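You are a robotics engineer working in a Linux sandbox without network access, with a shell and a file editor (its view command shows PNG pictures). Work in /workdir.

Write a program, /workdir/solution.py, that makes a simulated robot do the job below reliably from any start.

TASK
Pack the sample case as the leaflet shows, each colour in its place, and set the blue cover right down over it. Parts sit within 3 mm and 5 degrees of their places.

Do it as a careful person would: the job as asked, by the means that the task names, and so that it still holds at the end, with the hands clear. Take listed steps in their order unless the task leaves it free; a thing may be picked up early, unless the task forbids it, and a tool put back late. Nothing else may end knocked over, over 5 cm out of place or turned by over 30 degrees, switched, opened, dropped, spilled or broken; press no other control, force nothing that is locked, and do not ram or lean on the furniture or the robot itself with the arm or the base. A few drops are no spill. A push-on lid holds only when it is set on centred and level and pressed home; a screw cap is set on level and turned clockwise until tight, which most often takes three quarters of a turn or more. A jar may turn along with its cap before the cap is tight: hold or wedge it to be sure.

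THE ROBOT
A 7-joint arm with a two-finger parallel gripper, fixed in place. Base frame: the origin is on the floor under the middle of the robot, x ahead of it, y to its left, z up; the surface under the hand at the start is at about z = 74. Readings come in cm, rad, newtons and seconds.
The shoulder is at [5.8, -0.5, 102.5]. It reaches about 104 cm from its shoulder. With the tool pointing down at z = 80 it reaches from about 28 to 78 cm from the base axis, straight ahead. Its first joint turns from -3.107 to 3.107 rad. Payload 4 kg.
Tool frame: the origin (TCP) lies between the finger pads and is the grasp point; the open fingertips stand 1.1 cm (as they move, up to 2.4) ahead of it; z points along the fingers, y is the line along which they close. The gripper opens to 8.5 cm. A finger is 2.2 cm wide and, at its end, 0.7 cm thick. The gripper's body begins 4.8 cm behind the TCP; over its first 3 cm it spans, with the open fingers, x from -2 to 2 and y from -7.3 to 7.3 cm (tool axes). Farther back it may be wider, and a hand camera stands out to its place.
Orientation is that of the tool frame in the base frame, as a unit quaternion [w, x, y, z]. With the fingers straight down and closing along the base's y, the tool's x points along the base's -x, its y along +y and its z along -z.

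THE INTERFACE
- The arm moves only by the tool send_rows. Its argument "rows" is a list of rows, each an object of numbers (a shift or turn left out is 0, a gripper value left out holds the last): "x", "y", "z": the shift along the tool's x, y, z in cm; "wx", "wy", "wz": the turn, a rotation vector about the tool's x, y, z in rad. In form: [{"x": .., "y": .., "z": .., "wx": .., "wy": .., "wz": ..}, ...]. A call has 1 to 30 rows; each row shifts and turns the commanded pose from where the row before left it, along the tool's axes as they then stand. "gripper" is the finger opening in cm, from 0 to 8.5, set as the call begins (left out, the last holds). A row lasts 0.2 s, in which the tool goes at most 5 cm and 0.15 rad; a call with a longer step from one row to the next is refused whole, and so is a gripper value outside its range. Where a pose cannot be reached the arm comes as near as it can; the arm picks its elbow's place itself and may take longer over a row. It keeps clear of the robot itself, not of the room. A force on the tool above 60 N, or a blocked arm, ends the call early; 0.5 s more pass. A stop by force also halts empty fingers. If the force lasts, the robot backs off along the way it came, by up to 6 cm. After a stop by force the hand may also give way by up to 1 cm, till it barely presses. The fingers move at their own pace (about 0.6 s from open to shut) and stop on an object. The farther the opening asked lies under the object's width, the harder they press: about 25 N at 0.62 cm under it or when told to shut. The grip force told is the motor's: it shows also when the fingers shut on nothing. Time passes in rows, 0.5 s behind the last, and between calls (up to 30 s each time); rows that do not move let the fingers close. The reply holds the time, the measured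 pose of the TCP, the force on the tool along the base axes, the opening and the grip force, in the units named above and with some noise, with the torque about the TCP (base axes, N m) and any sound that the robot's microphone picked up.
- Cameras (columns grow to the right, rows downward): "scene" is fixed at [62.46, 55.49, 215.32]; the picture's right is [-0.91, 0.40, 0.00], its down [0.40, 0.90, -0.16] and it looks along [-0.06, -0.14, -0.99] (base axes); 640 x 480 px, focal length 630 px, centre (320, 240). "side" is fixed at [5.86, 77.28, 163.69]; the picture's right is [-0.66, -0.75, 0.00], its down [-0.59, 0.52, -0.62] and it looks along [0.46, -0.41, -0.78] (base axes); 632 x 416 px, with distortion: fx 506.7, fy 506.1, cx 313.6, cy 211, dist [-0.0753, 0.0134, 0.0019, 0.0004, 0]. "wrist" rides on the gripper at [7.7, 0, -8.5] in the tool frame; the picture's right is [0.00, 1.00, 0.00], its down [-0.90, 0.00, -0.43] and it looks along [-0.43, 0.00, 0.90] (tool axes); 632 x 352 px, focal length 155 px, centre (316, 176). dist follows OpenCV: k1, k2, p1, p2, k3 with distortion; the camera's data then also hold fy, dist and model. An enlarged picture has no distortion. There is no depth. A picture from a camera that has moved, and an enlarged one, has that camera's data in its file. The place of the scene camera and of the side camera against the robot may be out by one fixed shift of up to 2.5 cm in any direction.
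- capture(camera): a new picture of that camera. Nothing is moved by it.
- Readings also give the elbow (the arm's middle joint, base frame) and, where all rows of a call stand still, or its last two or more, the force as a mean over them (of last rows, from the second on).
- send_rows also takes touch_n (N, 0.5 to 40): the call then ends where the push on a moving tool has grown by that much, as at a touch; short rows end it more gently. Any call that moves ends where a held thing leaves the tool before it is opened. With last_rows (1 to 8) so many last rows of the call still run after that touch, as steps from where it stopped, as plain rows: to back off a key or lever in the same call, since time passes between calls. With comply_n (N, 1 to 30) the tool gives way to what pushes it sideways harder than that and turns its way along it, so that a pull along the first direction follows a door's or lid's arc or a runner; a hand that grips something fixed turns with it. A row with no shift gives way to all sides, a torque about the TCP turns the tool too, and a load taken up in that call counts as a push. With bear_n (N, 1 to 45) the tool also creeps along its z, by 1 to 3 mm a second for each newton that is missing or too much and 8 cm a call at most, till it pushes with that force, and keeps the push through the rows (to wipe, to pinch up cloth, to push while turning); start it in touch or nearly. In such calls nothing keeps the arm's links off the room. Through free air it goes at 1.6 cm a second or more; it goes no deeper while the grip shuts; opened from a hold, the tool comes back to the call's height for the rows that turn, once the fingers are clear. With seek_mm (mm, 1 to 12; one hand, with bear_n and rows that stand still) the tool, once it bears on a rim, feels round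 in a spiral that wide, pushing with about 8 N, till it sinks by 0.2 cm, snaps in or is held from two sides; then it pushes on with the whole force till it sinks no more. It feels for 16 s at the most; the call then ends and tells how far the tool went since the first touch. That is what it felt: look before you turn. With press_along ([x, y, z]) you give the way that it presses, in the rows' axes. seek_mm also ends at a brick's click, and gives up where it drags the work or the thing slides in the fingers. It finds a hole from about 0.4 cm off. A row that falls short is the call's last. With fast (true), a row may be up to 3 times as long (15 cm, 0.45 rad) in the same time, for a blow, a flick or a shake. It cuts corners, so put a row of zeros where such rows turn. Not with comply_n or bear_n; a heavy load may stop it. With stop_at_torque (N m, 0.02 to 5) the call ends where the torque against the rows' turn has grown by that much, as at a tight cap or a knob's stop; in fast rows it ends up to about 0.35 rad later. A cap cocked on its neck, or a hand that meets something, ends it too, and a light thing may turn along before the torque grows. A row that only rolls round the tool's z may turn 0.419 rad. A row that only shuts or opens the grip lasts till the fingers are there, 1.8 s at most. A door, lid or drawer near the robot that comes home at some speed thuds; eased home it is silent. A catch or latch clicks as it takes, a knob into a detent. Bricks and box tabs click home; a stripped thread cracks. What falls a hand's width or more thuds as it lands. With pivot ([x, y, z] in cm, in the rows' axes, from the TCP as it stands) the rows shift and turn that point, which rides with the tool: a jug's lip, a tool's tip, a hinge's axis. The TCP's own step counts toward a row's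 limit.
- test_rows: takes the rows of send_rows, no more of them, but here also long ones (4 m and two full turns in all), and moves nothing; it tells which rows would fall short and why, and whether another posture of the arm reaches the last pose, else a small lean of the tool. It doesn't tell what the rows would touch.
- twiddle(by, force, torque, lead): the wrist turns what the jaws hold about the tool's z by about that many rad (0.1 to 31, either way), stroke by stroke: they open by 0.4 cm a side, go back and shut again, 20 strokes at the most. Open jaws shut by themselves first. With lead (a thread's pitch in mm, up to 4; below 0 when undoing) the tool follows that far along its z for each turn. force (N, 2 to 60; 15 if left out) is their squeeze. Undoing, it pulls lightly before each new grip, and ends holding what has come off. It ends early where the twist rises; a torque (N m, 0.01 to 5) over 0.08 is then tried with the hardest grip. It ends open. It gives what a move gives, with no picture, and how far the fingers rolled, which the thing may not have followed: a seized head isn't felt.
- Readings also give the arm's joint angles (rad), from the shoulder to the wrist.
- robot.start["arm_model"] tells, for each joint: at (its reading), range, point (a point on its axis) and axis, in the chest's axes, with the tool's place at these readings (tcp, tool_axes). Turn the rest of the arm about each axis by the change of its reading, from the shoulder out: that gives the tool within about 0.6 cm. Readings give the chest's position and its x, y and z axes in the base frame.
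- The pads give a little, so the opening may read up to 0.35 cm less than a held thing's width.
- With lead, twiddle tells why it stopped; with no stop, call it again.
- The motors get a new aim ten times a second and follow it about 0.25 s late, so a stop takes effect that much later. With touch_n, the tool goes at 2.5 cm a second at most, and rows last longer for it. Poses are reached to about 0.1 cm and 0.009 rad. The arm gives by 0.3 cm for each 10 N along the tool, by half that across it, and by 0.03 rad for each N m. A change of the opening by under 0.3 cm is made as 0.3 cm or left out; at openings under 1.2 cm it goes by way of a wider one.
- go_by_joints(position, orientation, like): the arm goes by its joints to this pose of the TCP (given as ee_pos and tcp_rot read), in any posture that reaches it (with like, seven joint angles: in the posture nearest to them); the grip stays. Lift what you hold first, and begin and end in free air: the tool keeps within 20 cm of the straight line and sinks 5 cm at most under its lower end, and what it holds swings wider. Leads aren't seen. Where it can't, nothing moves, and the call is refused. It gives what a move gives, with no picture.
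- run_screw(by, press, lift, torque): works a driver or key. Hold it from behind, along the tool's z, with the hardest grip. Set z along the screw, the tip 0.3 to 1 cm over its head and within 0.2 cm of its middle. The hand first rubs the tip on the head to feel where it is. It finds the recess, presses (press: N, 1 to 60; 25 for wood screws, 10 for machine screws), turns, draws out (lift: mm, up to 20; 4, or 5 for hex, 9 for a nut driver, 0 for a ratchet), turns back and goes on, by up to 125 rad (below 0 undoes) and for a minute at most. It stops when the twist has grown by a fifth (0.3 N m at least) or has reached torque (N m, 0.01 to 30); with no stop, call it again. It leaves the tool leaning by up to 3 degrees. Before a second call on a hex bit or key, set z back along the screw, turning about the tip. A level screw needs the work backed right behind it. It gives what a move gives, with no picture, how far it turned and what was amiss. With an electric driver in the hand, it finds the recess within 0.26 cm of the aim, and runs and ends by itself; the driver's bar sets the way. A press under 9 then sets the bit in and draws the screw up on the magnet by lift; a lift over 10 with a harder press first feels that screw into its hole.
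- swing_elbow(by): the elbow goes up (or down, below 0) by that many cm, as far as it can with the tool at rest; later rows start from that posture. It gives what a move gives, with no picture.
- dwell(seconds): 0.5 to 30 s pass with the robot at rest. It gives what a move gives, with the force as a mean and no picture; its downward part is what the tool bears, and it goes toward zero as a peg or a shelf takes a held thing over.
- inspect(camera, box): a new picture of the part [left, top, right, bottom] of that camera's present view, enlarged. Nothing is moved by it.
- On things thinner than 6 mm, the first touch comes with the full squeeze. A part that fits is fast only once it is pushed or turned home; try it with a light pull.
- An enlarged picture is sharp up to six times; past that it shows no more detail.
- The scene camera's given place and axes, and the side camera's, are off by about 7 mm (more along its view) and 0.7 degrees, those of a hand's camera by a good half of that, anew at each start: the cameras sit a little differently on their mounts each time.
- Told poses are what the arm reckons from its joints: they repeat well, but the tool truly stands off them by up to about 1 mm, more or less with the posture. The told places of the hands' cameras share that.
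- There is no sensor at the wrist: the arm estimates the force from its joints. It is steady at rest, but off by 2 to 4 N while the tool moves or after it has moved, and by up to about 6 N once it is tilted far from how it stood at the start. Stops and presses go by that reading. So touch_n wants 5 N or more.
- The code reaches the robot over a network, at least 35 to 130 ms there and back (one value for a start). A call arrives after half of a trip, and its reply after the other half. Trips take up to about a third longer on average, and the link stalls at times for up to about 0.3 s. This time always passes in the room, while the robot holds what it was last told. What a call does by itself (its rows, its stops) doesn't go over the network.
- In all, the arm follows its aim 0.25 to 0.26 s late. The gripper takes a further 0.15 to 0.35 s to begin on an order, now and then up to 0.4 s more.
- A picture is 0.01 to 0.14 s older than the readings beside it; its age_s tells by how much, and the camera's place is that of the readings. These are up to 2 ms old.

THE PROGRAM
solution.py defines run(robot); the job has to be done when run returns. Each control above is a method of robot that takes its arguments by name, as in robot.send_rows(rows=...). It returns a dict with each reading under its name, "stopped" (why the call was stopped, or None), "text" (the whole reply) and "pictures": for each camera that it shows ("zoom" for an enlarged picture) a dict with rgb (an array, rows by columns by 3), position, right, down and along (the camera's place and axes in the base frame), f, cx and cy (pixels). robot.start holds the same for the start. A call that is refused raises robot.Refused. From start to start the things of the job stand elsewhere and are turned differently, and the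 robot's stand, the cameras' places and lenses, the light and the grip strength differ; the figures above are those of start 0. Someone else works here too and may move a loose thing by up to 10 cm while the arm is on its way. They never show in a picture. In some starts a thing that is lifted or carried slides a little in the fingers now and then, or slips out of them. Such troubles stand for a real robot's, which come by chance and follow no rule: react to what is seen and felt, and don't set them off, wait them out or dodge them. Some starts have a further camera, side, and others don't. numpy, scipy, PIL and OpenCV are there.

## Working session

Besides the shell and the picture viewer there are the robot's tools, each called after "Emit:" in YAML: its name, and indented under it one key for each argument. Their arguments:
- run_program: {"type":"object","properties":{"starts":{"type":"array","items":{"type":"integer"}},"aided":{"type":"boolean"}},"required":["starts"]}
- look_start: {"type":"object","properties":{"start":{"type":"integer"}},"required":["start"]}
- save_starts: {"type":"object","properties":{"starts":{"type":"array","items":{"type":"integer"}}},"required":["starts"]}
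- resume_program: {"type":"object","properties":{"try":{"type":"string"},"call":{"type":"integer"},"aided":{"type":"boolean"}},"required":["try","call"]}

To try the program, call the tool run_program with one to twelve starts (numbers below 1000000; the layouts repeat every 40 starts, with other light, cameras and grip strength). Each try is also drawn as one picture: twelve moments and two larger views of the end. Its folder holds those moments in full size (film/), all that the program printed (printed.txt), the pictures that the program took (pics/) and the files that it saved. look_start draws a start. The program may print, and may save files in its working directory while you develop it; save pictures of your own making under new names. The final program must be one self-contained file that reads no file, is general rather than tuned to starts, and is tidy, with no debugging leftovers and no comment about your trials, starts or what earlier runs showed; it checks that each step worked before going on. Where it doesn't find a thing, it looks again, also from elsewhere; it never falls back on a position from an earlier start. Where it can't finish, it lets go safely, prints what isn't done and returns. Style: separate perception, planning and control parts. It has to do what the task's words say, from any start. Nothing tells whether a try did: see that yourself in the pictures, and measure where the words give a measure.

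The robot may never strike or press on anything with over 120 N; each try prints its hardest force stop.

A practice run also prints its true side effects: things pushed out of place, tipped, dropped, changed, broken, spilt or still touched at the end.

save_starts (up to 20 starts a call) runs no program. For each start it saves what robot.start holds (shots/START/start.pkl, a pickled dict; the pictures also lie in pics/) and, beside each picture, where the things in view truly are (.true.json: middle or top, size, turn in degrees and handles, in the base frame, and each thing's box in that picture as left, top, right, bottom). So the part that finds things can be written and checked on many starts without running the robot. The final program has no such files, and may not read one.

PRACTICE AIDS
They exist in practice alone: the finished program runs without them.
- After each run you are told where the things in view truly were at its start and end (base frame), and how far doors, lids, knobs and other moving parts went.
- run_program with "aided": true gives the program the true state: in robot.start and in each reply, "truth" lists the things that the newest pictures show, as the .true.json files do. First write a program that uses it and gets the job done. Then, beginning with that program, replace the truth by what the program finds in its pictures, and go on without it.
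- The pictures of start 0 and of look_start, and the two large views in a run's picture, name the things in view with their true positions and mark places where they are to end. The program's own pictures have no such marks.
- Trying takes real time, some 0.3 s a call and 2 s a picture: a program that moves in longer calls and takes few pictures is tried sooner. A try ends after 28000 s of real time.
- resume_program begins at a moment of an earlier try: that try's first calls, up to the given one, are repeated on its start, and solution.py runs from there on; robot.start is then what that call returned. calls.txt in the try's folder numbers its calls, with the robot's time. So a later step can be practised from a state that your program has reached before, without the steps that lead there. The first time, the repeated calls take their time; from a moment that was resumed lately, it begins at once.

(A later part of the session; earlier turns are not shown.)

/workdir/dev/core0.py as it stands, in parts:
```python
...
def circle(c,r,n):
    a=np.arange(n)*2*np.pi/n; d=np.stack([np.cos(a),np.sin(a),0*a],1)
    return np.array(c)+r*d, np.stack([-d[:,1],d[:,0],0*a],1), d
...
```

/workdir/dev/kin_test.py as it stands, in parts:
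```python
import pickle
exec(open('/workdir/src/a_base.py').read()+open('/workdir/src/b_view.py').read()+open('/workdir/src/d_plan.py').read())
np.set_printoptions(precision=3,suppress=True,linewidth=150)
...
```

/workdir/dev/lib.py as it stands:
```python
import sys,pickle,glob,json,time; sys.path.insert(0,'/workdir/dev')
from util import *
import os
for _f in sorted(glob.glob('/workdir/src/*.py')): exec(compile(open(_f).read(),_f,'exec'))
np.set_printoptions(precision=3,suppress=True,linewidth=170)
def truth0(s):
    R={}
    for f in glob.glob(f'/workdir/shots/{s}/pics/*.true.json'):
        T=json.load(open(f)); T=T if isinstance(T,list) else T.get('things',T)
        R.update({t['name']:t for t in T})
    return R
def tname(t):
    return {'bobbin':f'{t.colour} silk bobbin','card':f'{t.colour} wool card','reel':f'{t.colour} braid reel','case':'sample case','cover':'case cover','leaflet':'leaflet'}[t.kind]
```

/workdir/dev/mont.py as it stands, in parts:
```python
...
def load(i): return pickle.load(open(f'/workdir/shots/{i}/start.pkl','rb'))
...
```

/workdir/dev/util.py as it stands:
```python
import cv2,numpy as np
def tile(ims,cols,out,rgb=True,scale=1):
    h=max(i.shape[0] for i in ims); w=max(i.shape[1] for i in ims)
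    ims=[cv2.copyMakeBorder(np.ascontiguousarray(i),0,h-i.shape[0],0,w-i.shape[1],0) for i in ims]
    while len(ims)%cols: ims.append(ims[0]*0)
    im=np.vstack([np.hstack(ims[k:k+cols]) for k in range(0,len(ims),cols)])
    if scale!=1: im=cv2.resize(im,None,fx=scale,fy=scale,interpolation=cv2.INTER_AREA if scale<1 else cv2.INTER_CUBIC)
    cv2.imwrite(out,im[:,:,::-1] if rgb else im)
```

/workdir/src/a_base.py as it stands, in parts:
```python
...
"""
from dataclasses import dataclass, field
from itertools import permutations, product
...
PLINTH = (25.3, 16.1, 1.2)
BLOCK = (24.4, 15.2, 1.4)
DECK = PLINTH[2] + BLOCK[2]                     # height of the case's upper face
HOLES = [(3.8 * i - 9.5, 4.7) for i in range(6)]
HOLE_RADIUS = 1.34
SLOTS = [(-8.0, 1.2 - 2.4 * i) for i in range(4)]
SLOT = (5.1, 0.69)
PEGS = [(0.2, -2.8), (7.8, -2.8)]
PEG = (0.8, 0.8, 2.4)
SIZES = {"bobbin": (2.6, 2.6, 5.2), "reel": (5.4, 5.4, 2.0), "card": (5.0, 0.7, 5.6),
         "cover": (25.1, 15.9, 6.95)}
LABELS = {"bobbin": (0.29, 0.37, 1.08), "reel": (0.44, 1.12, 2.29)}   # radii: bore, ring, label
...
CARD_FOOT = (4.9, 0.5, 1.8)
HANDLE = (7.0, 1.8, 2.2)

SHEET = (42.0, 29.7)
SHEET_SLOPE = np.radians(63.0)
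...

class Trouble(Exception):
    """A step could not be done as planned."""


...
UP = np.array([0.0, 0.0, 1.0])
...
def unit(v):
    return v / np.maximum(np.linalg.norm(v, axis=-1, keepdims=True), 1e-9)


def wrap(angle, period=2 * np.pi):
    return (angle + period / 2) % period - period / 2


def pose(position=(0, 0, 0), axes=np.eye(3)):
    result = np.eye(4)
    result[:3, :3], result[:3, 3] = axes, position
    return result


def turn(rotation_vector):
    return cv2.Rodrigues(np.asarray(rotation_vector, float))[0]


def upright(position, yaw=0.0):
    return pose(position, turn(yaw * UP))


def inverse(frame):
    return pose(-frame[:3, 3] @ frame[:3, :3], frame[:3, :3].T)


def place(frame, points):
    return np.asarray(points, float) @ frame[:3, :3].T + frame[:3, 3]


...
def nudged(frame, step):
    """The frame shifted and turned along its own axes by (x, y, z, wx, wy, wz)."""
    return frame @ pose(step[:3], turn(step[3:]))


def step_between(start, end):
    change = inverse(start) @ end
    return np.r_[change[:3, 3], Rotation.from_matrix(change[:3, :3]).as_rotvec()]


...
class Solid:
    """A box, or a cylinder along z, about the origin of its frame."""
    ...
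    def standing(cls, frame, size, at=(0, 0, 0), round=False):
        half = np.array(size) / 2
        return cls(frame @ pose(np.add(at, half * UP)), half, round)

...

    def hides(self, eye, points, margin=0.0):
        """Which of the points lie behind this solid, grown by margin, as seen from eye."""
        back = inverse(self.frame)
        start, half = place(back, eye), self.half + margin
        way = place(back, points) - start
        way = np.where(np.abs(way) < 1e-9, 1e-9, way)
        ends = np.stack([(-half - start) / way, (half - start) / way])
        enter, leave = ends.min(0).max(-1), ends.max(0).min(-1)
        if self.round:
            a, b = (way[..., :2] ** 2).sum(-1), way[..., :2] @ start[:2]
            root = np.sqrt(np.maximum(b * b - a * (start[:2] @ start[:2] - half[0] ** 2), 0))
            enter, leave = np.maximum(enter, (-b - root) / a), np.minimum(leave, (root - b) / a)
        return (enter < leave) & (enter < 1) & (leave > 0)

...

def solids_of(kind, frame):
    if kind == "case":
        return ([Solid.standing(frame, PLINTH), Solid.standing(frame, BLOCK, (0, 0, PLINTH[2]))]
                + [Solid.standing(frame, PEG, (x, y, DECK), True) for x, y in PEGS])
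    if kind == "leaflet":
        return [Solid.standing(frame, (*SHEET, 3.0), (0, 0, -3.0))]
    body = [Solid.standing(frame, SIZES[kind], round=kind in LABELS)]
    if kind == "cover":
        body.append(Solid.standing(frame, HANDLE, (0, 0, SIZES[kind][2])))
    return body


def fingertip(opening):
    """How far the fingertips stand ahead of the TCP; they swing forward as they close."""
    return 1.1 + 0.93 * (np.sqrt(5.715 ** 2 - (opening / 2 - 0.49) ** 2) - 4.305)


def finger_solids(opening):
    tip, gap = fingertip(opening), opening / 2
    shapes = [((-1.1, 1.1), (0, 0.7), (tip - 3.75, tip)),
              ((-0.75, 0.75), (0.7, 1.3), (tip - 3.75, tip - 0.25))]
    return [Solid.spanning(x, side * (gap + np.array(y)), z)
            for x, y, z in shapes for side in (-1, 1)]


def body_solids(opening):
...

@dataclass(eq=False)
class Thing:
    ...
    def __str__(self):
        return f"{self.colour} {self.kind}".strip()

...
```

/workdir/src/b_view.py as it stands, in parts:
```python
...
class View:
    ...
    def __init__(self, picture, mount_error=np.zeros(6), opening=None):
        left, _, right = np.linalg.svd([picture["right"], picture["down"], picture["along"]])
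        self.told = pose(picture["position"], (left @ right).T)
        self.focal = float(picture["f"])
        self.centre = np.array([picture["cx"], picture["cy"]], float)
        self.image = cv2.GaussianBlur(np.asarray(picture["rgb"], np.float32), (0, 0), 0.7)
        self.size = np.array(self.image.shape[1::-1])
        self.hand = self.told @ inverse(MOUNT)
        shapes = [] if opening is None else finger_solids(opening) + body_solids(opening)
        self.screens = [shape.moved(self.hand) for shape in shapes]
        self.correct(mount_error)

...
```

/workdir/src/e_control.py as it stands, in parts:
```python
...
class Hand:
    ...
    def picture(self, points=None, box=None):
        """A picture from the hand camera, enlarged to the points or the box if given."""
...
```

View /workdir/dev/out/a.png

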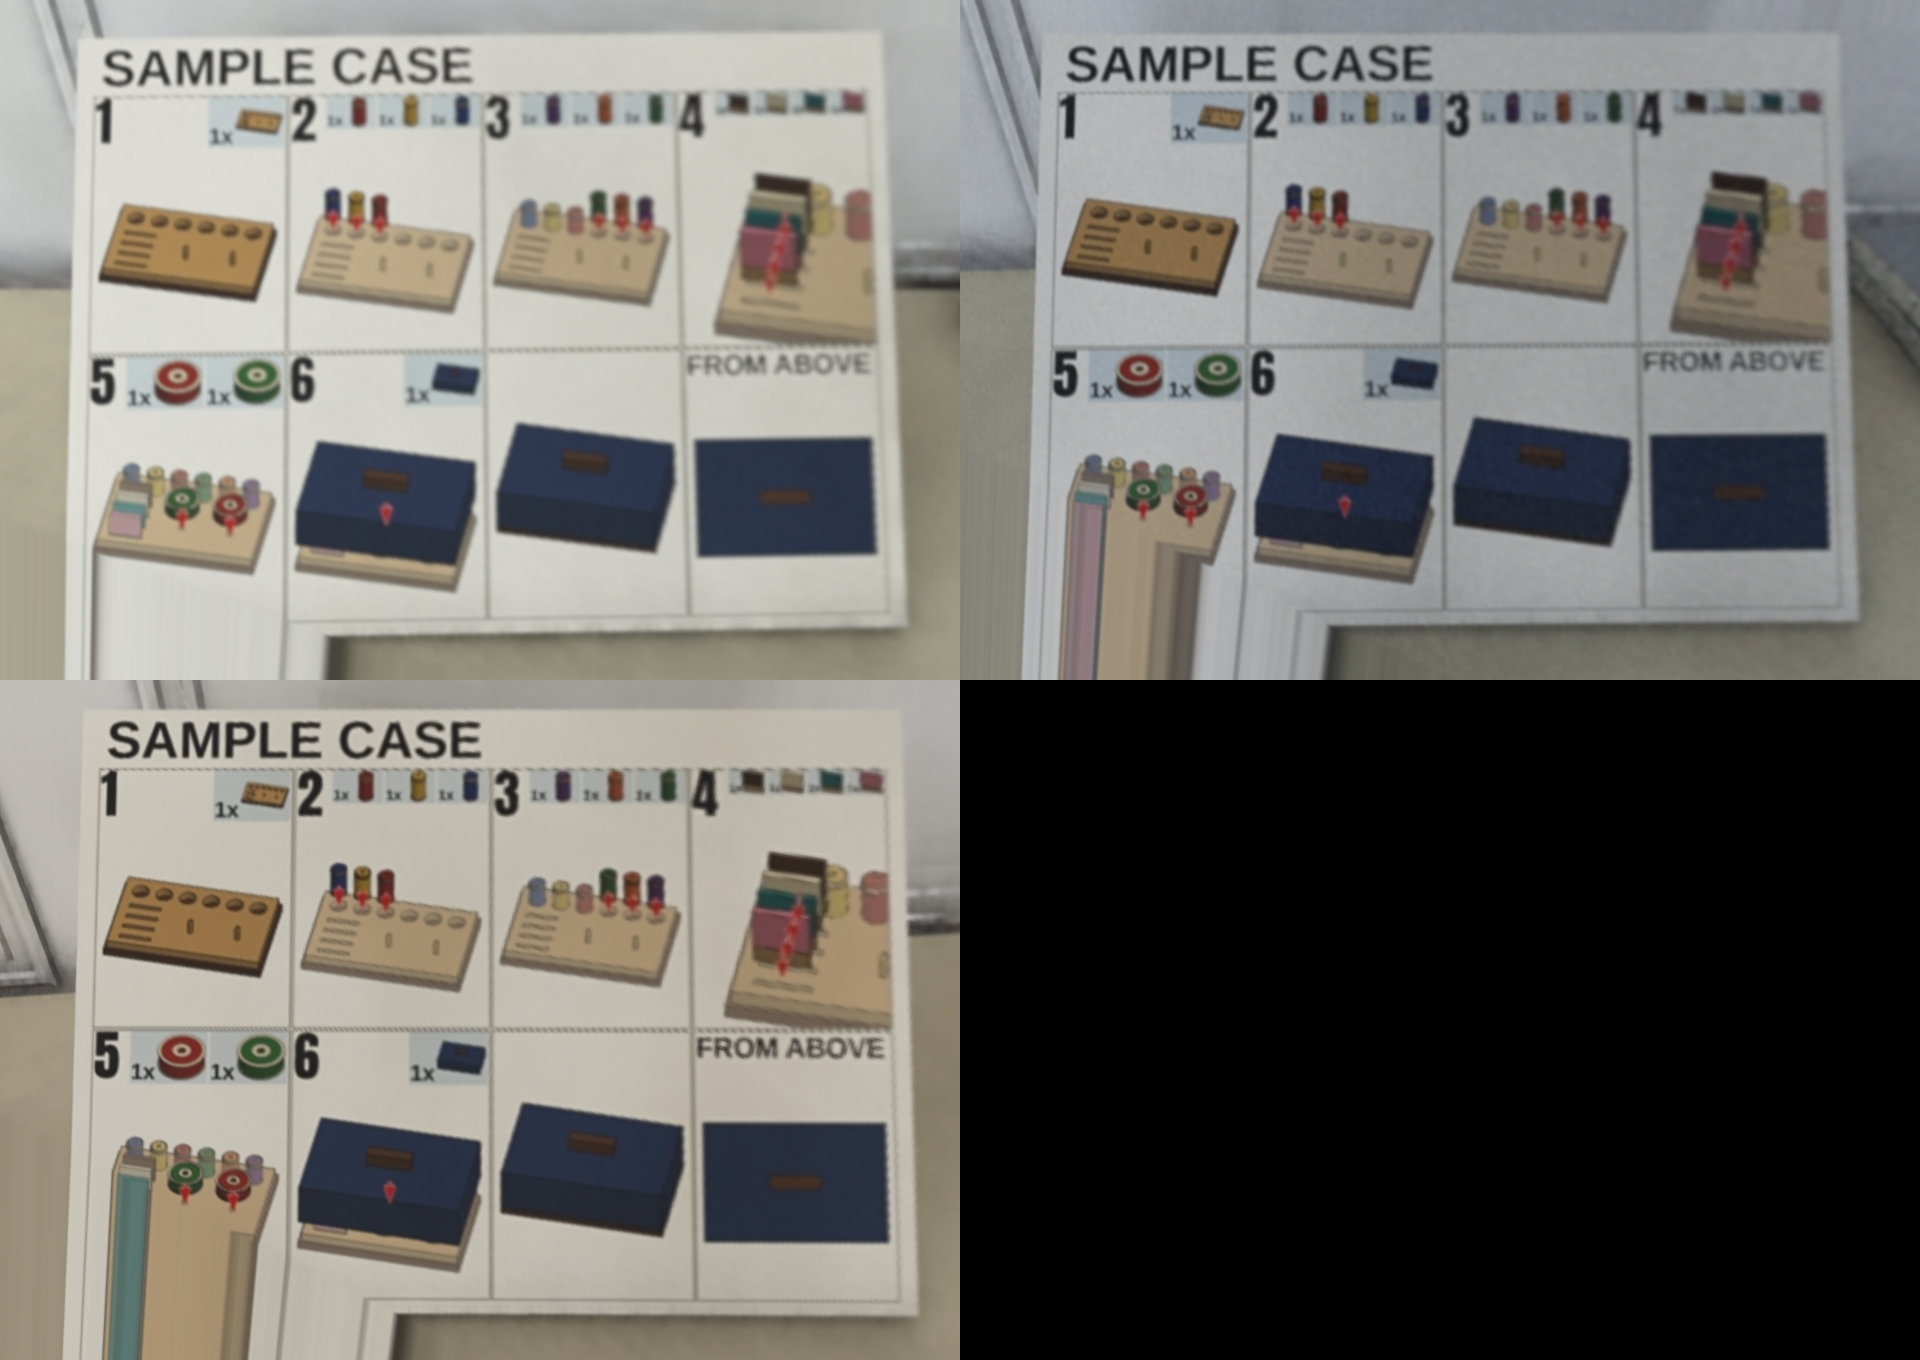

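```bash
cd /workdir && python3 - <<'E'
import re
s=open('src/a_base.py').read()
a=s.index('SHEET = (42.0'); b=s.index('class Trouble')
s=s[:a]+'''RACK = (18.5, 7.5, 1.5)
RACK_SLOTS = [4.5 * i - 6.75 for i in range(4)]
RACK_FLOOR = 0.5

SHEET = (42.0, 29.7)
SHEET_SLOPE = np.radians(63.0)

PALETTE = {"bobbin": ("red", "orange", "yellow", "green", "blue", "purple"),
           "card": ("teal", "brown", "pink", "cream"), "reel": ("red", "green")}
# Hue in degrees, saturation and value; then how far each may be off (the value as a logarithm).
SHADES = {
    "red": (3, 0.72, 0.55, 11, 0.27, 1.3), "orange": (21, 0.78, 0.7, 9, 0.18, 1.2),
    "yellow": (46, 0.78, 0.7, 10, 0.2, 1.2), "green": (122, 0.52, 0.42, 42, 0.3, 1.3),
    "blue": (226, 0.58, 0.42, 26, 0.42, 1.4), "purple": (282, 0.52, 0.45, 30, 0.3, 1.3),
    "teal": (184, 0.7, 0.42, 24, 0.38, 1.2), "pink": (338, 0.48, 0.6, 22, 0.25, 1.1),
    "brown": (17, 0.48, 0.25, 24, 0.26, 0.8), "cream": (42, 0.17, 0.7, 90, 0.16, 0.8),
    "wood": (34, 0.48, 0.75, 11, 0.2, 0.8), "dark": (20, 0.35, 0.15, 999, 9, 1.0),
    "white": (50, 0.04, 0.8, 999, 0.15, 0.6),
}


'''+s[b:]
a=s.index('def solids_of'); b=s.index('def fingertip')
s=s[:a]+s[b:]
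a=s.index('@dataclass(eq=False)')
s=s[:a]
open('src/a_base.py','w').write(s)
E
cat > src/b_model.py <<'E'
# =============================================================================
# Perception: how the things look
# =============================================================================
# An edge is a row of numbers: a point, the edge's direction, the side that counts as outside,
# the radius it is rounded by, and the change of colour toward the outside (zero if unknown).

ANY = np.zeros(3)


def tone(shade):
    return np.sqrt(cv2.cvtColor(np.float32([[SHADES[shade][:3]]]), cv2.COLOR_HSV2RGB)[0, 0])


def change(inside, outside):
    return unit(tone(outside) - tone(inside))


def likeness(hsv, shade):
    """From 0 to 1: how well colours, given as hue, saturation and value, go by that name."""
    hue, saturation, value, *leeway = SHADES[shade]
    misses = (wrap(hsv[..., 0] - hue, 360), hsv[..., 1] - saturation,
              np.log((hsv[..., 2] + 0.01) / value))
    return 1 / (1 + sum(np.square(np.square(miss / limit)) for miss, limit in zip(misses, leeway)))


def edge_rows(points, along, side, rounding, contrast):
    columns = (points, along, side, [rounding], contrast)
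    return np.hstack([np.broadcast_to(c, (len(points), np.shape(c)[-1])) for c in columns])


def spokes(count):
    angles = (np.arange(count) + 0.5) * 2 * np.pi / count
    return np.stack([np.cos(angles), np.sin(angles), 0 * angles], 1)


def ring(centre, radius, count, contrast=ANY, side=(1, 0), rounding=0.0):
    out = spokes(count)
    return edge_rows(np.add(centre, radius * out), np.cross(UP, out),
                     unit(side[0] * out + side[1] * UP), rounding, contrast)


def stroke(start, end, side, spacing, contrast=ANY, rounding=0.0):
    way = np.subtract(end, start)
    count = max(1, round(np.linalg.norm(way) / spacing))
    points = start + np.outer(0.06 + 0.88 * (np.arange(count) + 0.5) / count, way)
    return edge_rows(points, unit(way), unit(np.array(side, float)), rounding, contrast)


def polygon(corners, spacing, contrast=ANY, closed=True):
    """Level edges through corners that run anticlockwise."""
    corners = np.array(corners, float)
    sides = list(zip(corners, np.roll(corners, -1, 0)))[:None if closed else -1]
    return np.vstack([stroke(a, b, np.cross(b - a, UP), spacing, contrast) for a, b in sides])


def rectangle(size, centre=(0, 0, 0)):
    signs = np.array([(-1, -1, 0), (1, -1, 0), (1, 1, 0), (-1, 1, 0)])
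    return centre + signs * (size[0] / 2, size[1] / 2, 0)


def box_edges(size, base, spacing, rounding=0.0, underside=True):
    core, middle, axes = np.array(size) / 2 - rounding, (base + size[2] / 2) * UP, np.eye(3)
    edges = []
    for k, first, second in product(range(3), (-1, 1), (-1, 1)):
        side = first * axes[k - 1] + second * axes[k - 2]
        if underside or side[2] >= 0:
            edges.append(stroke(middle + (side - axes[k]) * core, middle + (side + axes[k]) * core,
                                side, spacing, rounding=rounding))
    return np.vstack(edges)


def barrel_edges(radius, low, high, spacing):
    return np.vstack([stroke(low * UP, high * UP, side, spacing, rounding=radius)
                      for side in spokes(4)])


def lattice(xs, ys, zs):
    return np.array(list(product(xs, ys, zs)), float)


@dataclass
class Shape:
    """Edges, solids, and points that show a shade (weight 1) or cannot show it (weight -1)."""
    edges: np.ndarray
    solids: list
    swatches: list

    def moved(self, frame):
        edges = self.edges.copy()
        edges[:, :9] = (edges[:, :9].reshape(-1, 3) @ frame[:3, :3].T).reshape(-1, 9)
        edges[:, :3] += frame[:3, 3]
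        return Shape(edges, [solid.moved(frame) for solid in self.solids],
                     [(shade, weight, place(frame, at)) for shade, weight, at in self.swatches])

    def __add__(self, other):
        return Shape(np.vstack([self.edges, other.edges]), self.solids + other.solids,
                     self.swatches + other.swatches)


def spool_shape(kind, colour):
    """A bobbin or a reel: a wound barrel between two flanges that carry a round label."""
    size, (bore, hub, label) = SIZES[kind], LABELS[kind]
    radius, height = size[0] / 2, size[2]
    flange, rounding, ground = FLANGES[kind]
    edges = [barrel_edges(radius - 0.03, flange, height - flange, 0.35)]
    swatch = [radius * spokes(8) + z * height * UP for z in (0.3, 0.7)]
    for z, up in ((0.0, -1), (height, 1)):
        edges += [ring(z * UP, bore, 8, change("dark", ground)),
                  ring(z * UP, label, 20, change(colour, ground)),
                  ring((z - up * rounding) * UP, radius - rounding, 24, ANY, (1, up), rounding),
                  ring((z - up * flange) * UP, radius, 16, change(colour, ground), (0, up))]
        if hub > 2 * bore:
            edges.append(ring(z * UP, hub, 16, change(ground, colour)))
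        swatch.append((hub + label) / 2 * spokes(8) + z * UP)
    around = 1.45 * radius * spokes(8) + height * UP
    return Shape(np.vstack(edges), [Solid.standing(np.eye(4), size, round=True)],
                 [(colour, 1, np.vstack(swatch)), (colour, -1, around)])


def card_shape(colour):
    width, thickness, height = SIZES["card"]
    foot = CARD_FOOT[2]
    wool = (width, thickness, height - foot)
    edges = [box_edges(wool, foot, 0.3, WOOL_ROUNDING, False), box_edges(CARD_FOOT, 0.0, 0.4)]
    edges[1] = edges[1][edges[1][:, 2] < foot - 0.01]
    hem = polygon(rectangle((width - 0.1, thickness - 0.1), (foot + 0.04) * UP), 0.3,
                  change(colour, "wood") if colour else ANY)
    hem[:, 6:9] = -UP
    faces = lattice((-1.6, 0, 1.6), (-thickness / 2, thickness / 2), (height - 2.4, height - 0.8))
    rim = np.vstack([lattice((-1.8, -0.6, 0.6, 1.8), [0], [height]),
                     lattice((-width / 2, width / 2), [0], (height - 2.4, height - 0.8))])
    return Shape(np.vstack([*edges, hem]),
                 [Solid.standing(np.eye(4), wool, foot * UP), Solid.standing(np.eye(4), CARD_FOOT)],
                 [(colour, 1, np.vstack([faces, rim]))] if colour else [])


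def case_shape():
    into_light = change("dark", "wood")
    edges = [ring((x, y, DECK), HOLE_RADIUS, 20, into_light) for x, y in HOLES]
    edges += [polygon(rectangle(SLOT, (x, y, DECK)), 0.7, into_light) for x, y in SLOTS]
    edges += [polygon(rectangle(BLOCK, DECK * UP), 0.8), box_edges(PLINTH, 0.0, 2.0)]
    solids = [Solid.standing(np.eye(4), PLINTH), Solid.standing(np.eye(4), BLOCK, PLINTH[2] * UP)]
    solids += [Solid.standing(np.eye(4), PEG, (x, y, DECK), True) for x, y in PEGS]
    return Shape(np.vstack(edges), solids,
                 [("wood", 1, lattice((-11.4, -4, 4, 11.4), (-6.8, -2, 2.4, 6.8), [DECK])),
                  ("dark", 1, np.array([(x, y, DECK) for x, y in HOLES])),
                  ("wood", -1, lattice((-13.5, 13.5), (-5, 0, 5), [DECK])),
                  ("wood", -1, lattice((-8, 0, 8), (-9, 9), [DECK]))])


def rack_shape():
    return Shape(box_edges(RACK, 0.0, 0.6), [Solid.standing(np.eye(4), RACK)],
                 [("wood", 1, lattice((-8.6, -4.5, 0, 4.5, 8.6), (-3.1, 3.1), [RACK[2]])),
                  ("wood", -1, lattice((-6, -2, 2, 6), (-5.2, 5.2), [RACK[2]])),
                  ("wood", -1, lattice(RACK_SLOTS, (-1.5, 1.5), [RACK_FLOOR + 5.0]))])


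def cover_shape():
    size = SIZES["cover"]
    top = size[2]
    return Shape(np.vstack([box_edges(size, 0.0, 0.6), box_edges(HANDLE, top, 0.8)]),
                 [Solid.standing(np.eye(4), size), Solid.standing(np.eye(4), HANDLE, top * UP)],
                 [("blue", 1, lattice((-11.3, -6, 6, 11.3), (-6.8, -3, 3, 6.8), [top])),
                  ("blue", -1, lattice((-2.4, 0, 2.4), [0], [top + HANDLE[2] / 2])),
                  ("blue", -1, lattice((-14.5, 14.5), (-5, 0, 5), [top])),
                  ("blue", -1, lattice((-8, 0, 8), (-10, 10), [top]))])


def leaflet_shape():
    """The sheet on its easel. Its frame lies on the table, under the sheet's lower edge."""
    edges = [polygon(rectangle(SHEET), 1.5)]
    sheet = Shape(np.vstack(edges), [Solid.standing(np.eye(4), (*SHEET, 2.0), -2.0 * UP)], [])
    return sheet.moved(SHEET_ON_EASEL)


SHEET_ON_EASEL = pose(axes=turn((SHEET_SLOPE, 0, 0))) @ pose((0, SHEET[1] / 2, 0))


@cache
def shape_of(kind, colour=""):
    if kind in LABELS:
        return spool_shape(kind, colour)
    if kind == "card":
        return card_shape(colour)
    return {"case": case_shape, "rack": rack_shape, "cover": cover_shape,
            "leaflet": leaflet_shape}[kind]()


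@dataclass(eq=False)
class Thing:
    kind: str
    colour: str = ""
    frame: np.ndarray = None            # None while nobody knows where it is
    seat: int = None                    # which place of its kind it has in the case
    packed: bool = False

    def __str__(self):
        return f"{self.colour} {self.kind}".strip()

    @property
    def shape(self):
        return shape_of(self.kind, self.colour)

    def solids(self):
        return [] if self.frame is None else [s.moved(self.frame) for s in self.shape.solids]

    def seat_in_case(self):
        if self.kind == "cover":
            return pose((0, 0, PLINTH[2]))
        spots = {"bobbin": HOLES, "card": SLOTS, "reel": PEGS}[self.kind]
        return pose((*spots[self.seat], DECK if self.kind == "reel" else PLINTH[2]))


E
sed -i 's/^FLANGE = 0.5 .*/FLANGES = {"bobbin": (0.5, 0.2, "wood"), "reel": (0.2, 0.05, "white")}  # height, rounding, shade\nWOOL_ROUNDING = 0.15/; s/^from dataclasses import dataclass, field/from dataclasses import dataclass\nfrom functools import cache/' src/a_base.py
rm src/b_view.py
cat > src/c_view.py <<'E'
# =============================================================================
# Perception: searching and fitting shapes in pictures
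# =============================================================================

MOUNT = pose((7.686, 0.0, -8.5), np.array([[0, 1, 0], [-0.90259, 0, -0.43051],
                                           [-0.43051, 0, 0.90259]]).T)


class View:
    """A picture with the place of its camera and the parts of the hand that are in its way."""

    def __init__(self, picture, mount_error=np.zeros(6), opening=None):
        left, _, right = np.linalg.svd([picture["right"], picture["down"], picture["along"]])
        self.told = pose(picture["position"], (left @ right).T)
        self.focal = float(picture["f"])
        self.centre = np.array([picture["cx"], picture["cy"]], float)
        colours = cv2.GaussianBlur(np.asarray(picture["rgb"], np.float32) / 255, (0, 0), 0.8)
        self.tones, self.hsv = np.sqrt(colours), cv2.cvtColor(colours, cv2.COLOR_RGB2HSV)
        self.colours, self.size = colours, np.array(colours.shape[1::-1])
        self.hand = self.told @ inverse(MOUNT)
        shapes = [] if opening is None else finger_solids(opening) + body_solids(opening)[:6]
        self.screens = [shape.moved(self.hand) for shape in shapes]
        self._layers = {}
        self.correct(mount_error)

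    def correct(self, mount_error):
        self.frame = nudged(self.told, mount_error)
        self.eye = self.frame[:3, 3]

    def project(self, points):
        local = (points - self.eye) @ self.frame[:3, :3]
        return self.centre + self.focal * local[..., :2] / np.maximum(local[..., 2:], 1e-2)

    def pixels_per_cm(self, point):
        return self.focal / max((point - self.eye) @ self.frame[:3, 2], 1.0)

    @staticmethod
    def sample(image, pixels):
        """The image's values at an array of pixel places with two leading axes; 0 outside."""
        where = np.clip(pixels - 0.5, -1e4, 1e4).astype(np.float32)
        return np.concatenate([cv2.remap(image, where[first:first + 30000], None, cv2.INTER_LINEAR)
                               for first in range(0, len(where), 30000)])

    def colour_at(self, points):
        """The middling hue, saturation and value of the points."""
        colour = np.median(self.sample(self.colours, self.project(points)[None]), 1, keepdims=True)
        return cv2.cvtColor(colour, cv2.COLOR_RGB2HSV)[0, 0]

    def likeness(self, shade):
        if shade not in self._layers:
            self._layers[shade] = likeness(self.hsv, shade).astype(np.float32)
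        return self._layers[shade]

    def slopes(self, blur):
        """The steps in tone along the columns and along the rows, at a blur in pixels."""
        blur = 2 ** (round(2 * np.log2(max(blur, 0.7))) / 2)
        if blur not in self._layers:
            soft = cv2.GaussianBlur(self.tones, (0, 0), blur) * np.float32(np.hypot(blur, 1) / 3.2)
            self._layers[blur] = [cv2.Sobel(soft, -1, 1, 0), cv2.Sobel(soft, -1, 0, 1)]
        return self._layers[blur]

    def frames(self, points, border=3):
        pixels = self.project(points)
        return ((pixels > border) & (pixels < self.size - border)).all(-1)

    def unscreened(self, points, own=(), others=()):
        """Which points are hidden neither by their own solids nor by others or the hand."""
        seen = np.ones(len(points), bool)
        for solids, margin in ((own, -0.04), (others, 0.12), (self.screens, 0.12)):
            for solid in solids:
                if solid.may_hide(self.eye, points):
                    seen &= ~solid.hides(self.eye, points, margin)
        return seen

    def outline(self, shape, others=()):
        """The edges of a placed shape that face the camera: points, their normals in the
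        picture, the changes of colour across them, and which of them nothing else hides."""
        points, along, side, rounding, contrast = np.split(shape.edges, [3, 6, 9, 10], axis=1)
        sight = points - self.eye
        across = np.cross(along, sight)
        span = np.linalg.norm(across, axis=1, keepdims=True)
        across = unit(across) * np.sign((across * side).sum(1, keepdims=True))
        normals = unit((across @ self.frame[:3, :3])[:, :2])
        squarely = (across * side).sum(1)
        graze = np.clip(rounding / np.maximum(span, 1e-6), 0, 0.9)
        points = points + rounding * (np.sqrt(1 - graze ** 2) * across
                                      - graze * unit(sight - (sight * along).sum(1)[:, None] * along))
        keep = np.where(rounding[:, 0] > 0, squarely > 0.707, (squarely > 0.2) | ~contrast.any(1))
        keep &= span[:, 0] > 0.15 * np.linalg.norm(sight, axis=1)
        for solid in shape.solids:
            keep &= ~solid.hides(self.eye, points, -0.04)
        points = points[keep]
        return points, normals[keep], contrast[keep], self.unscreened(points, (), others)


def strength(steps, contrast):
    """How much steps in tone look like an edge with the expected change of colour."""
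    known = contrast.any(-1)
    return np.where(known, (steps * contrast).sum(-1), np.linalg.norm(steps, axis=-1))


def colour_match(view, shape, shifts, others=()):
    """For each shift of a placed shape, how well its swatches agree with the picture."""
    sums = {1: [0.0, 0], -1: [0.0, 0]}
    for shade, weight, points in shape.swatches:
        points = points[view.unscreened(points, shape.solids if weight > 0 else (), others)]
        if len(points):
            values = view.sample(view.likeness(shade), view.project(shifts[:, None] + points))
            sums[weight][0] += values.mean(1)
            sums[weight][1] += 1
    good, bad = (total / max(count, 1) for total, count in sums.values())
    return good * (1 - 0.6 * bad) + np.zeros(len(shifts))


def edge_match(view, shape, shifts, blur, others=()):
    """For each shift of a placed shape, how much of its outline the picture shows."""
    points, normals, contrast, seen = view.outline(shape, others)
    pick = np.flatnonzero(seen)[::max(1, seen.sum() // 120)]
    if len(pick) < 8:
        return np.zeros(len(shifts))
    pixels = view.project(shifts[:, None] + points[pick])
    columns, rows = (view.sample(slope, pixels) for slope in
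                     view.slopes(blur * view.pixels_per_cm(points[pick].mean(0))))
    x, y = normals[pick].T[:, :, None].astype(np.float32)
    across = np.maximum(strength(x * columns + y * rows, contrast[pick].astype(np.float32)), 0)
    along = np.linalg.norm(y * columns - x * rows, axis=-1)
    return (np.maximum(across - 0.7 * along, 0) / (across + 0.12)).mean(1)


def hunt(view, shape, frames, shifts, step, others=(), count=1):
    """The likeliest poses among all shifts of all frames, best first and well apart."""
    middle = shifts.mean(0)
    shifts = shifts - middle
    rated = []
    for frame in frames:
        frame = pose(middle) @ frame
        placed = shape.moved(frame)
        colour = colour_match(view, placed, shifts, others)
        keep = np.argsort(-colour)[:250]
        rated.append((frame, placed, keep, colour[keep]))
    bar = max(0.12, 0.6 * max(colour[0] for *_, colour in rated))
    found = []
    for frame, placed, keep, colour in rated:
        keep, colour = keep[colour > bar], colour[colour > bar]
        if len(keep):
            score = np.sqrt(colour) * edge_match(view, placed, shifts[keep], 0.7 * step, others)
            found += [(score[k], pose(shifts[keep[k]]) @ frame) for k in np.argsort(-score)[:8]]
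    best = []
    for score, frame in sorted(found, key=lambda entry: -entry[0]):
        if len(best) < count and all(np.abs(frame - other).max() > 0.8 for _, other in best):
            best.append((score, frame))
    return best


def find_edges(view, points, normals, contrast, reach):
    """How far along its normal each point's edge lies in the picture, and if one was found."""
    ticks = np.arange(-np.ceil(reach) - 1.5, np.ceil(reach) + 1.6, 0.5)
    across = view.project(points)[:, None] + ticks[:, None] * normals[:, None]
    sideways = normals[:, None, ::-1] * (1, -1)
    profile = sum(view.sample(view.tones, across + k * sideways) for k in (-2, -0.7, 0.7, 2)) / 4
    steps = strength(profile[:, 4:] - profile[:, :-4], contrast[:, None])
    before, peak, after, ticks = steps[:, :-2], steps[:, 1:-1], steps[:, 2:], ticks[3:-3]
    merit = np.where((peak >= before) & (peak > after) & (peak > 0.02),
                     peak / (np.abs(peak) + 0.1) * np.exp(-0.7 * (ticks / reach) ** 2), 0)
    best = np.arange(len(points)), merit.argmax(1)
    bend = np.minimum(before[best] - 2 * peak[best] + after[best], -1e-6)
    fine = np.clip(0.25 * (before[best] - after[best]) / bend, -0.3, 0.3)
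    return ticks[best[1]] + fine, merit[best] > 0


@dataclass
class Fit:
    frame: np.ndarray
    support: float      # share of the edges in view that were found where they belong
    in_view: float      # share of the edges that are in view
    colour: float       # agreement of the colours

    @property
    def merit(self):
        return self.support * np.sqrt(self.colour) * min(1.0, 0.4 + self.in_view)


def fit(views, shape, frame, spread, others=(), reach=0.4, anchor=None):
    """Move a shape from frame until its edges lie on those in the pictures.

    spread tells how far it may move along and about the axes of anchor (its own if None).
    """
    anchor = frame if anchor is None else anchor
    spread, home, moves = np.array(spread, float), inverse(anchor) @ frame, np.zeros(6)
    for part in (1.0, 0.7, 0.45, 0.3, 0.2, 0.2):
        current = nudged(anchor, moves * spread)
        placed = shape.moved(current @ home)
        blocks, edge_count, seen_count = [], 0, 0
        for view in views:
            points, normals, contrast, seen = view.outline(placed, others)
            seen &= view.frames(points)
            edge_count, seen_count = edge_count + len(points), seen_count + seen.sum()
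            if seen.sum() < 6:
                continue
            points, normals, contrast = points[seen], normals[seen], contrast[seen]
            scale = view.pixels_per_cm(points.mean(0))
            pixels = max(2.0, part * reach * scale)
            offsets, found = find_edges(view, points, normals, contrast, pixels)
            local, here = place(inverse(current), points), view.project(points)
            rates = [((view.project(place(nudged(current, 1e-3 * step), local)) - here)
                      * normals).sum(1) * 1e3 for step in np.diag(spread)]
            noise = np.full(len(points), max(0.5, 0.25 * pixels))
            limit = np.full(len(points), max(1.0, 0.06 * scale))
            blocks.append(np.column_stack([*rates, offsets, noise, limit])[found])
        if not blocks or sum(map(len, blocks)) < 6:
            return Fit(frame, 0.0, 0.0, 0.0)
        table = np.vstack(blocks)
        rates, (offsets, noise, limit), step = table[:, :6], table[:, 6:].T, np.zeros(6)
        for _ in range(6):
            weights = 0.25 / (noise ** 2 + (offsets - rates @ step) ** 2)
            step = np.linalg.solve(rates.T * weights @ rates + np.eye(6),
                                   rates.T * weights @ offsets - moves)
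        moves += step
    frame = nudged(anchor, moves * spread) @ home
    placed = shape.moved(frame)
    colour = max(colour_match(view, placed, np.zeros((1, 3)), others)[0] for view in views)
    return Fit(frame, (np.abs(offsets - rates @ step) < limit).sum() / seen_count,
               seen_count / edge_count, colour)


E
python3 - <<'E'
s=open('/workdir/src/a_base.py').read()
s=s.replace('''    def hides(self, eye''','''    def may_hide(self, eye, points):
        """A quick test: whether the solid comes near the cone from eye round the points."""
        if not len(points):
            return False
        sights, way = unit(points - eye), self.frame[:3, 3] - eye
        size = (np.linalg.norm(self.half) + 0.3) / np.linalg.norm(way)
        return size > 1 or (sights @ unit(way)).max() > np.sqrt(1 - size ** 2)

    def hides(self, eye''')
open('/workdir/src/a_base.py','w').write(s)
E
cat >> dev/lib.py <<'E'
def img(v): return np.ascontiguousarray((v.colours*255).clip(0,255).astype('u1'))
def draw(im,v,shape,others=(),col=(0,255,0),k=1):
    p,n,c,seen=v.outline(shape,others)
    for u,ok in zip(v.project(p),seen):
        if abs(u).max()<3000: cv2.circle(im,tuple(int(x) for x in (u*k-.5)*16),12,col if ok else (255,0,255),-1,cv2.LINE_AA,4)
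    return im
def tframe(t): return upright([*t['centre'][:2],t['foot_top_z'][0]],np.radians(t['yaw']))
E
cat > dev/t3.py <<'E'
from lib import *
out=[]
for s in (1,28,31):
    LOG,TR=pickle.load(open(f'runs/009_start{s}/log.pkl','rb'))
    V=[View(p) for t,p in LOG if t=='leaflet']
    F=tframe(TR['leaflet'])@pose((0,-9.7,0)); sh=shape_of('leaflet')
    r=fit(V,sh,F,[2,2,1,.1,.03,.1],reach=2); r=fit(V,sh,r.frame,[2,2,1,.1,.03,.1],reach=.6)
    print(step_between(F,r.frame),r.support)
    L=r.frame@SHEET_ON_EASEL
    g=np.stack(np.meshgrid(np.arange(-21.5,21.5,.025)+.0125,np.arange(15,-15,-.025)-.0125),-1); g=np.dstack([g,0*g[...,0]]); G=place(L,g)
    im=V[0].sample(V[0].colours,V[0].project(G))
    for v in V[1:]:
        m=v.frames(G); im[m]=v.sample(v.colours,v.project(G))[m]
    out.append((im*255).astype('u1'))
im=out[2].copy()
for x in range(-20,21,2):
    for y in range(-14,15,2):
        u=(int((x+21.5)*40),int((15-y)*40)); cv2.drawMarker(im,u,(0,200,0),0,7)
        if y==14: cv2.putText(im,str(x),(u[0]-8,20),0,.5,(255,0,0))
        if x==-20: cv2.putText(im,str(y),(0,u[1]+4),0,.5,(255,0,0))
tile([im],1,'dev/out/a.png'); pickle.dump(out,open('dev/out/sheets.pkl','wb'))
E
python3 dev/t3.py
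```

```text
[ 0.369  0.141  0.06  -0.033 -0.025  0.001] 0.6290322580645161
[ 0.145  0.547  0.023 -0.032 -0.021 -0.003] 0.609375
[ 0.502 -0.057  0.417 -0.026 -0.021 -0.015] 0.625
```

View /workdir/dev/out/a.png

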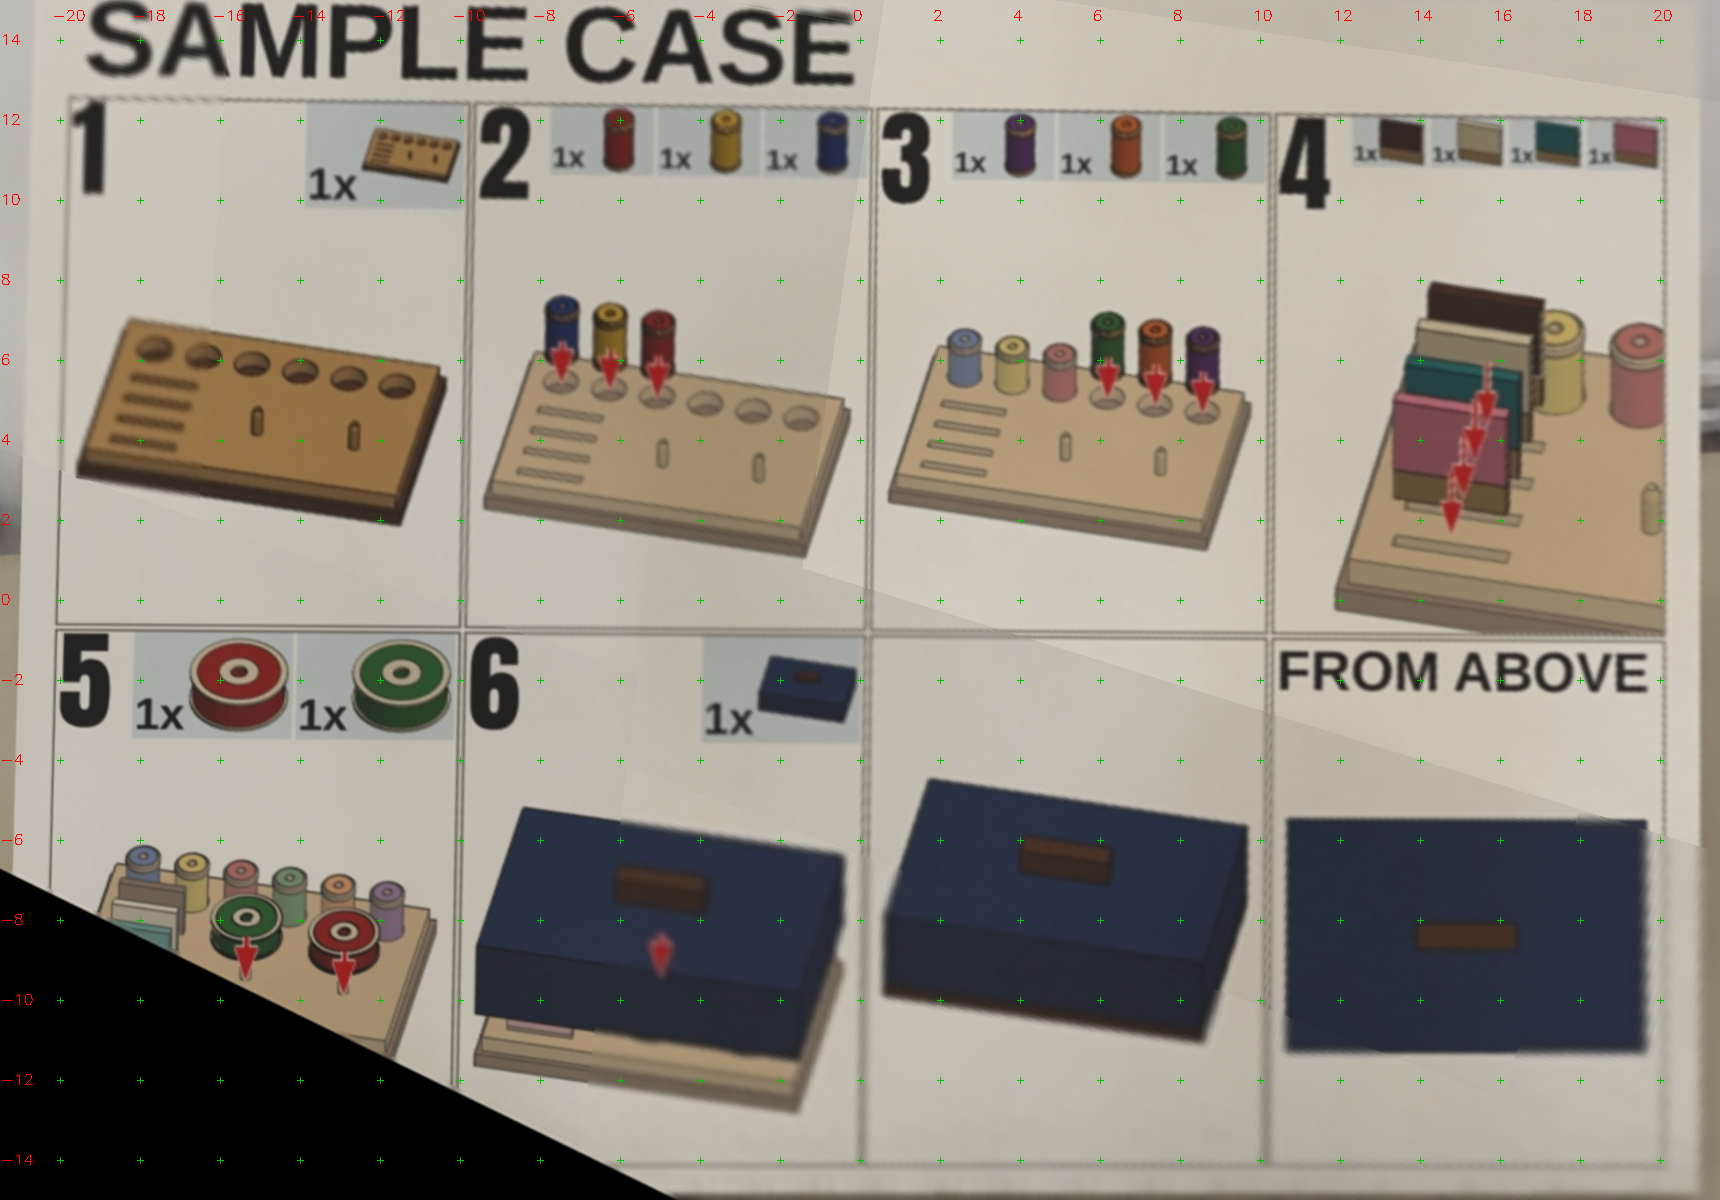

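```bash
cd /workdir && cat > dev/t3.py <<'E'
from lib import *
from scipy.optimize import least_squares
out=[]
# corners read from the first rectification (x px,y px at 20 px/cm), sheet coordinates
P={1:[((78,39),(-21,14.85)),((881,31),(21,14.85)),((908,625),(21,-14.85))],28:[((1043-960,34),(-21,14.85)),((1838-960,33),(21,14.85)),((1860-960,619),(21,-14.85))],31:[((83,30),(-21,14.85)),((901,30),(21,14.85)),((918,635),(21,-14.85))]}
for s in (1,28,31):
    LOG,TR=pickle.load(open(f'runs/009_start{s}/log.pkl','rb'))
    V=[View(p) for t,p in LOG if t=='leaflet']; t=TR['leaflet']
    L0=upright([*t['centre'][:2],74],np.radians(t['yaw']))@pose((0,-3,13.3),turn((np.radians(63),0,0)))
    uv=V[0].project(place(L0,[(u/20-24,17-w/20,0) for (u,w),_ in P[s]])); X=np.array([(*q,0) for _,q in P[s]])
    F=tframe(t)@pose((0,-9.7,0)); sh=shape_of('leaflet')
    f=lambda p: nudged(F,np.r_[p[:4],0,p[4]])
    p=least_squares(lambda p:(V[0].project(place(f(p)@SHEET_ON_EASEL,X))-uv).ravel(),np.zeros(5)).x
    r=fit(V,sh,f(p),[2,2,1,.1,.01,.1],reach=.4)
    print(p,step_between(F,r.frame),r.support)
    L=r.frame@SHEET_ON_EASEL
    g=np.stack(np.meshgrid(np.arange(-21.5,21.5,.025)+.0125,np.arange(15,-15,-.025)-.0125),-1); g=np.dstack([g,0*g[...,0]]); G=place(L,g)
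    im=V[0].sample(V[0].colours,V[0].project(G))
    for v in V[1:]:
        m=v.frames(G); im[m]=v.sample(v.colours,v.project(G))[m]
    out.append((im*255).astype('u1'))
im=(out[0]/2+out[2]/2).astype('u1')
for x in range(-20,21,2):
    for y in range(-14,15,2):
        u=(int((x+21.5)*40),int((15-y)*40)); cv2.drawMarker(im,u,(0,200,0),0,7)
tile([im],1,'dev/out/a.png'); pickle.dump(out,open('dev/out/sheets.pkl','wb'))
E
python3 dev/t3.py
```

```text
[ 0.35  -0.168  0.803 -0.068  0.016] [ 0.352 -0.263  0.937 -0.075 -0.004  0.011] 0.7350427350427351
[ 0.105  0.392  0.687 -0.061  0.003] [-0.121  0.53   0.64  -0.055 -0.009 -0.013] 0.8780487804878049
[ 0.416 -0.261  1.054 -0.053 -0.008] [ 0.228 -0.073  1.037 -0.047 -0.01  -0.025] 0.8879310344827587
```

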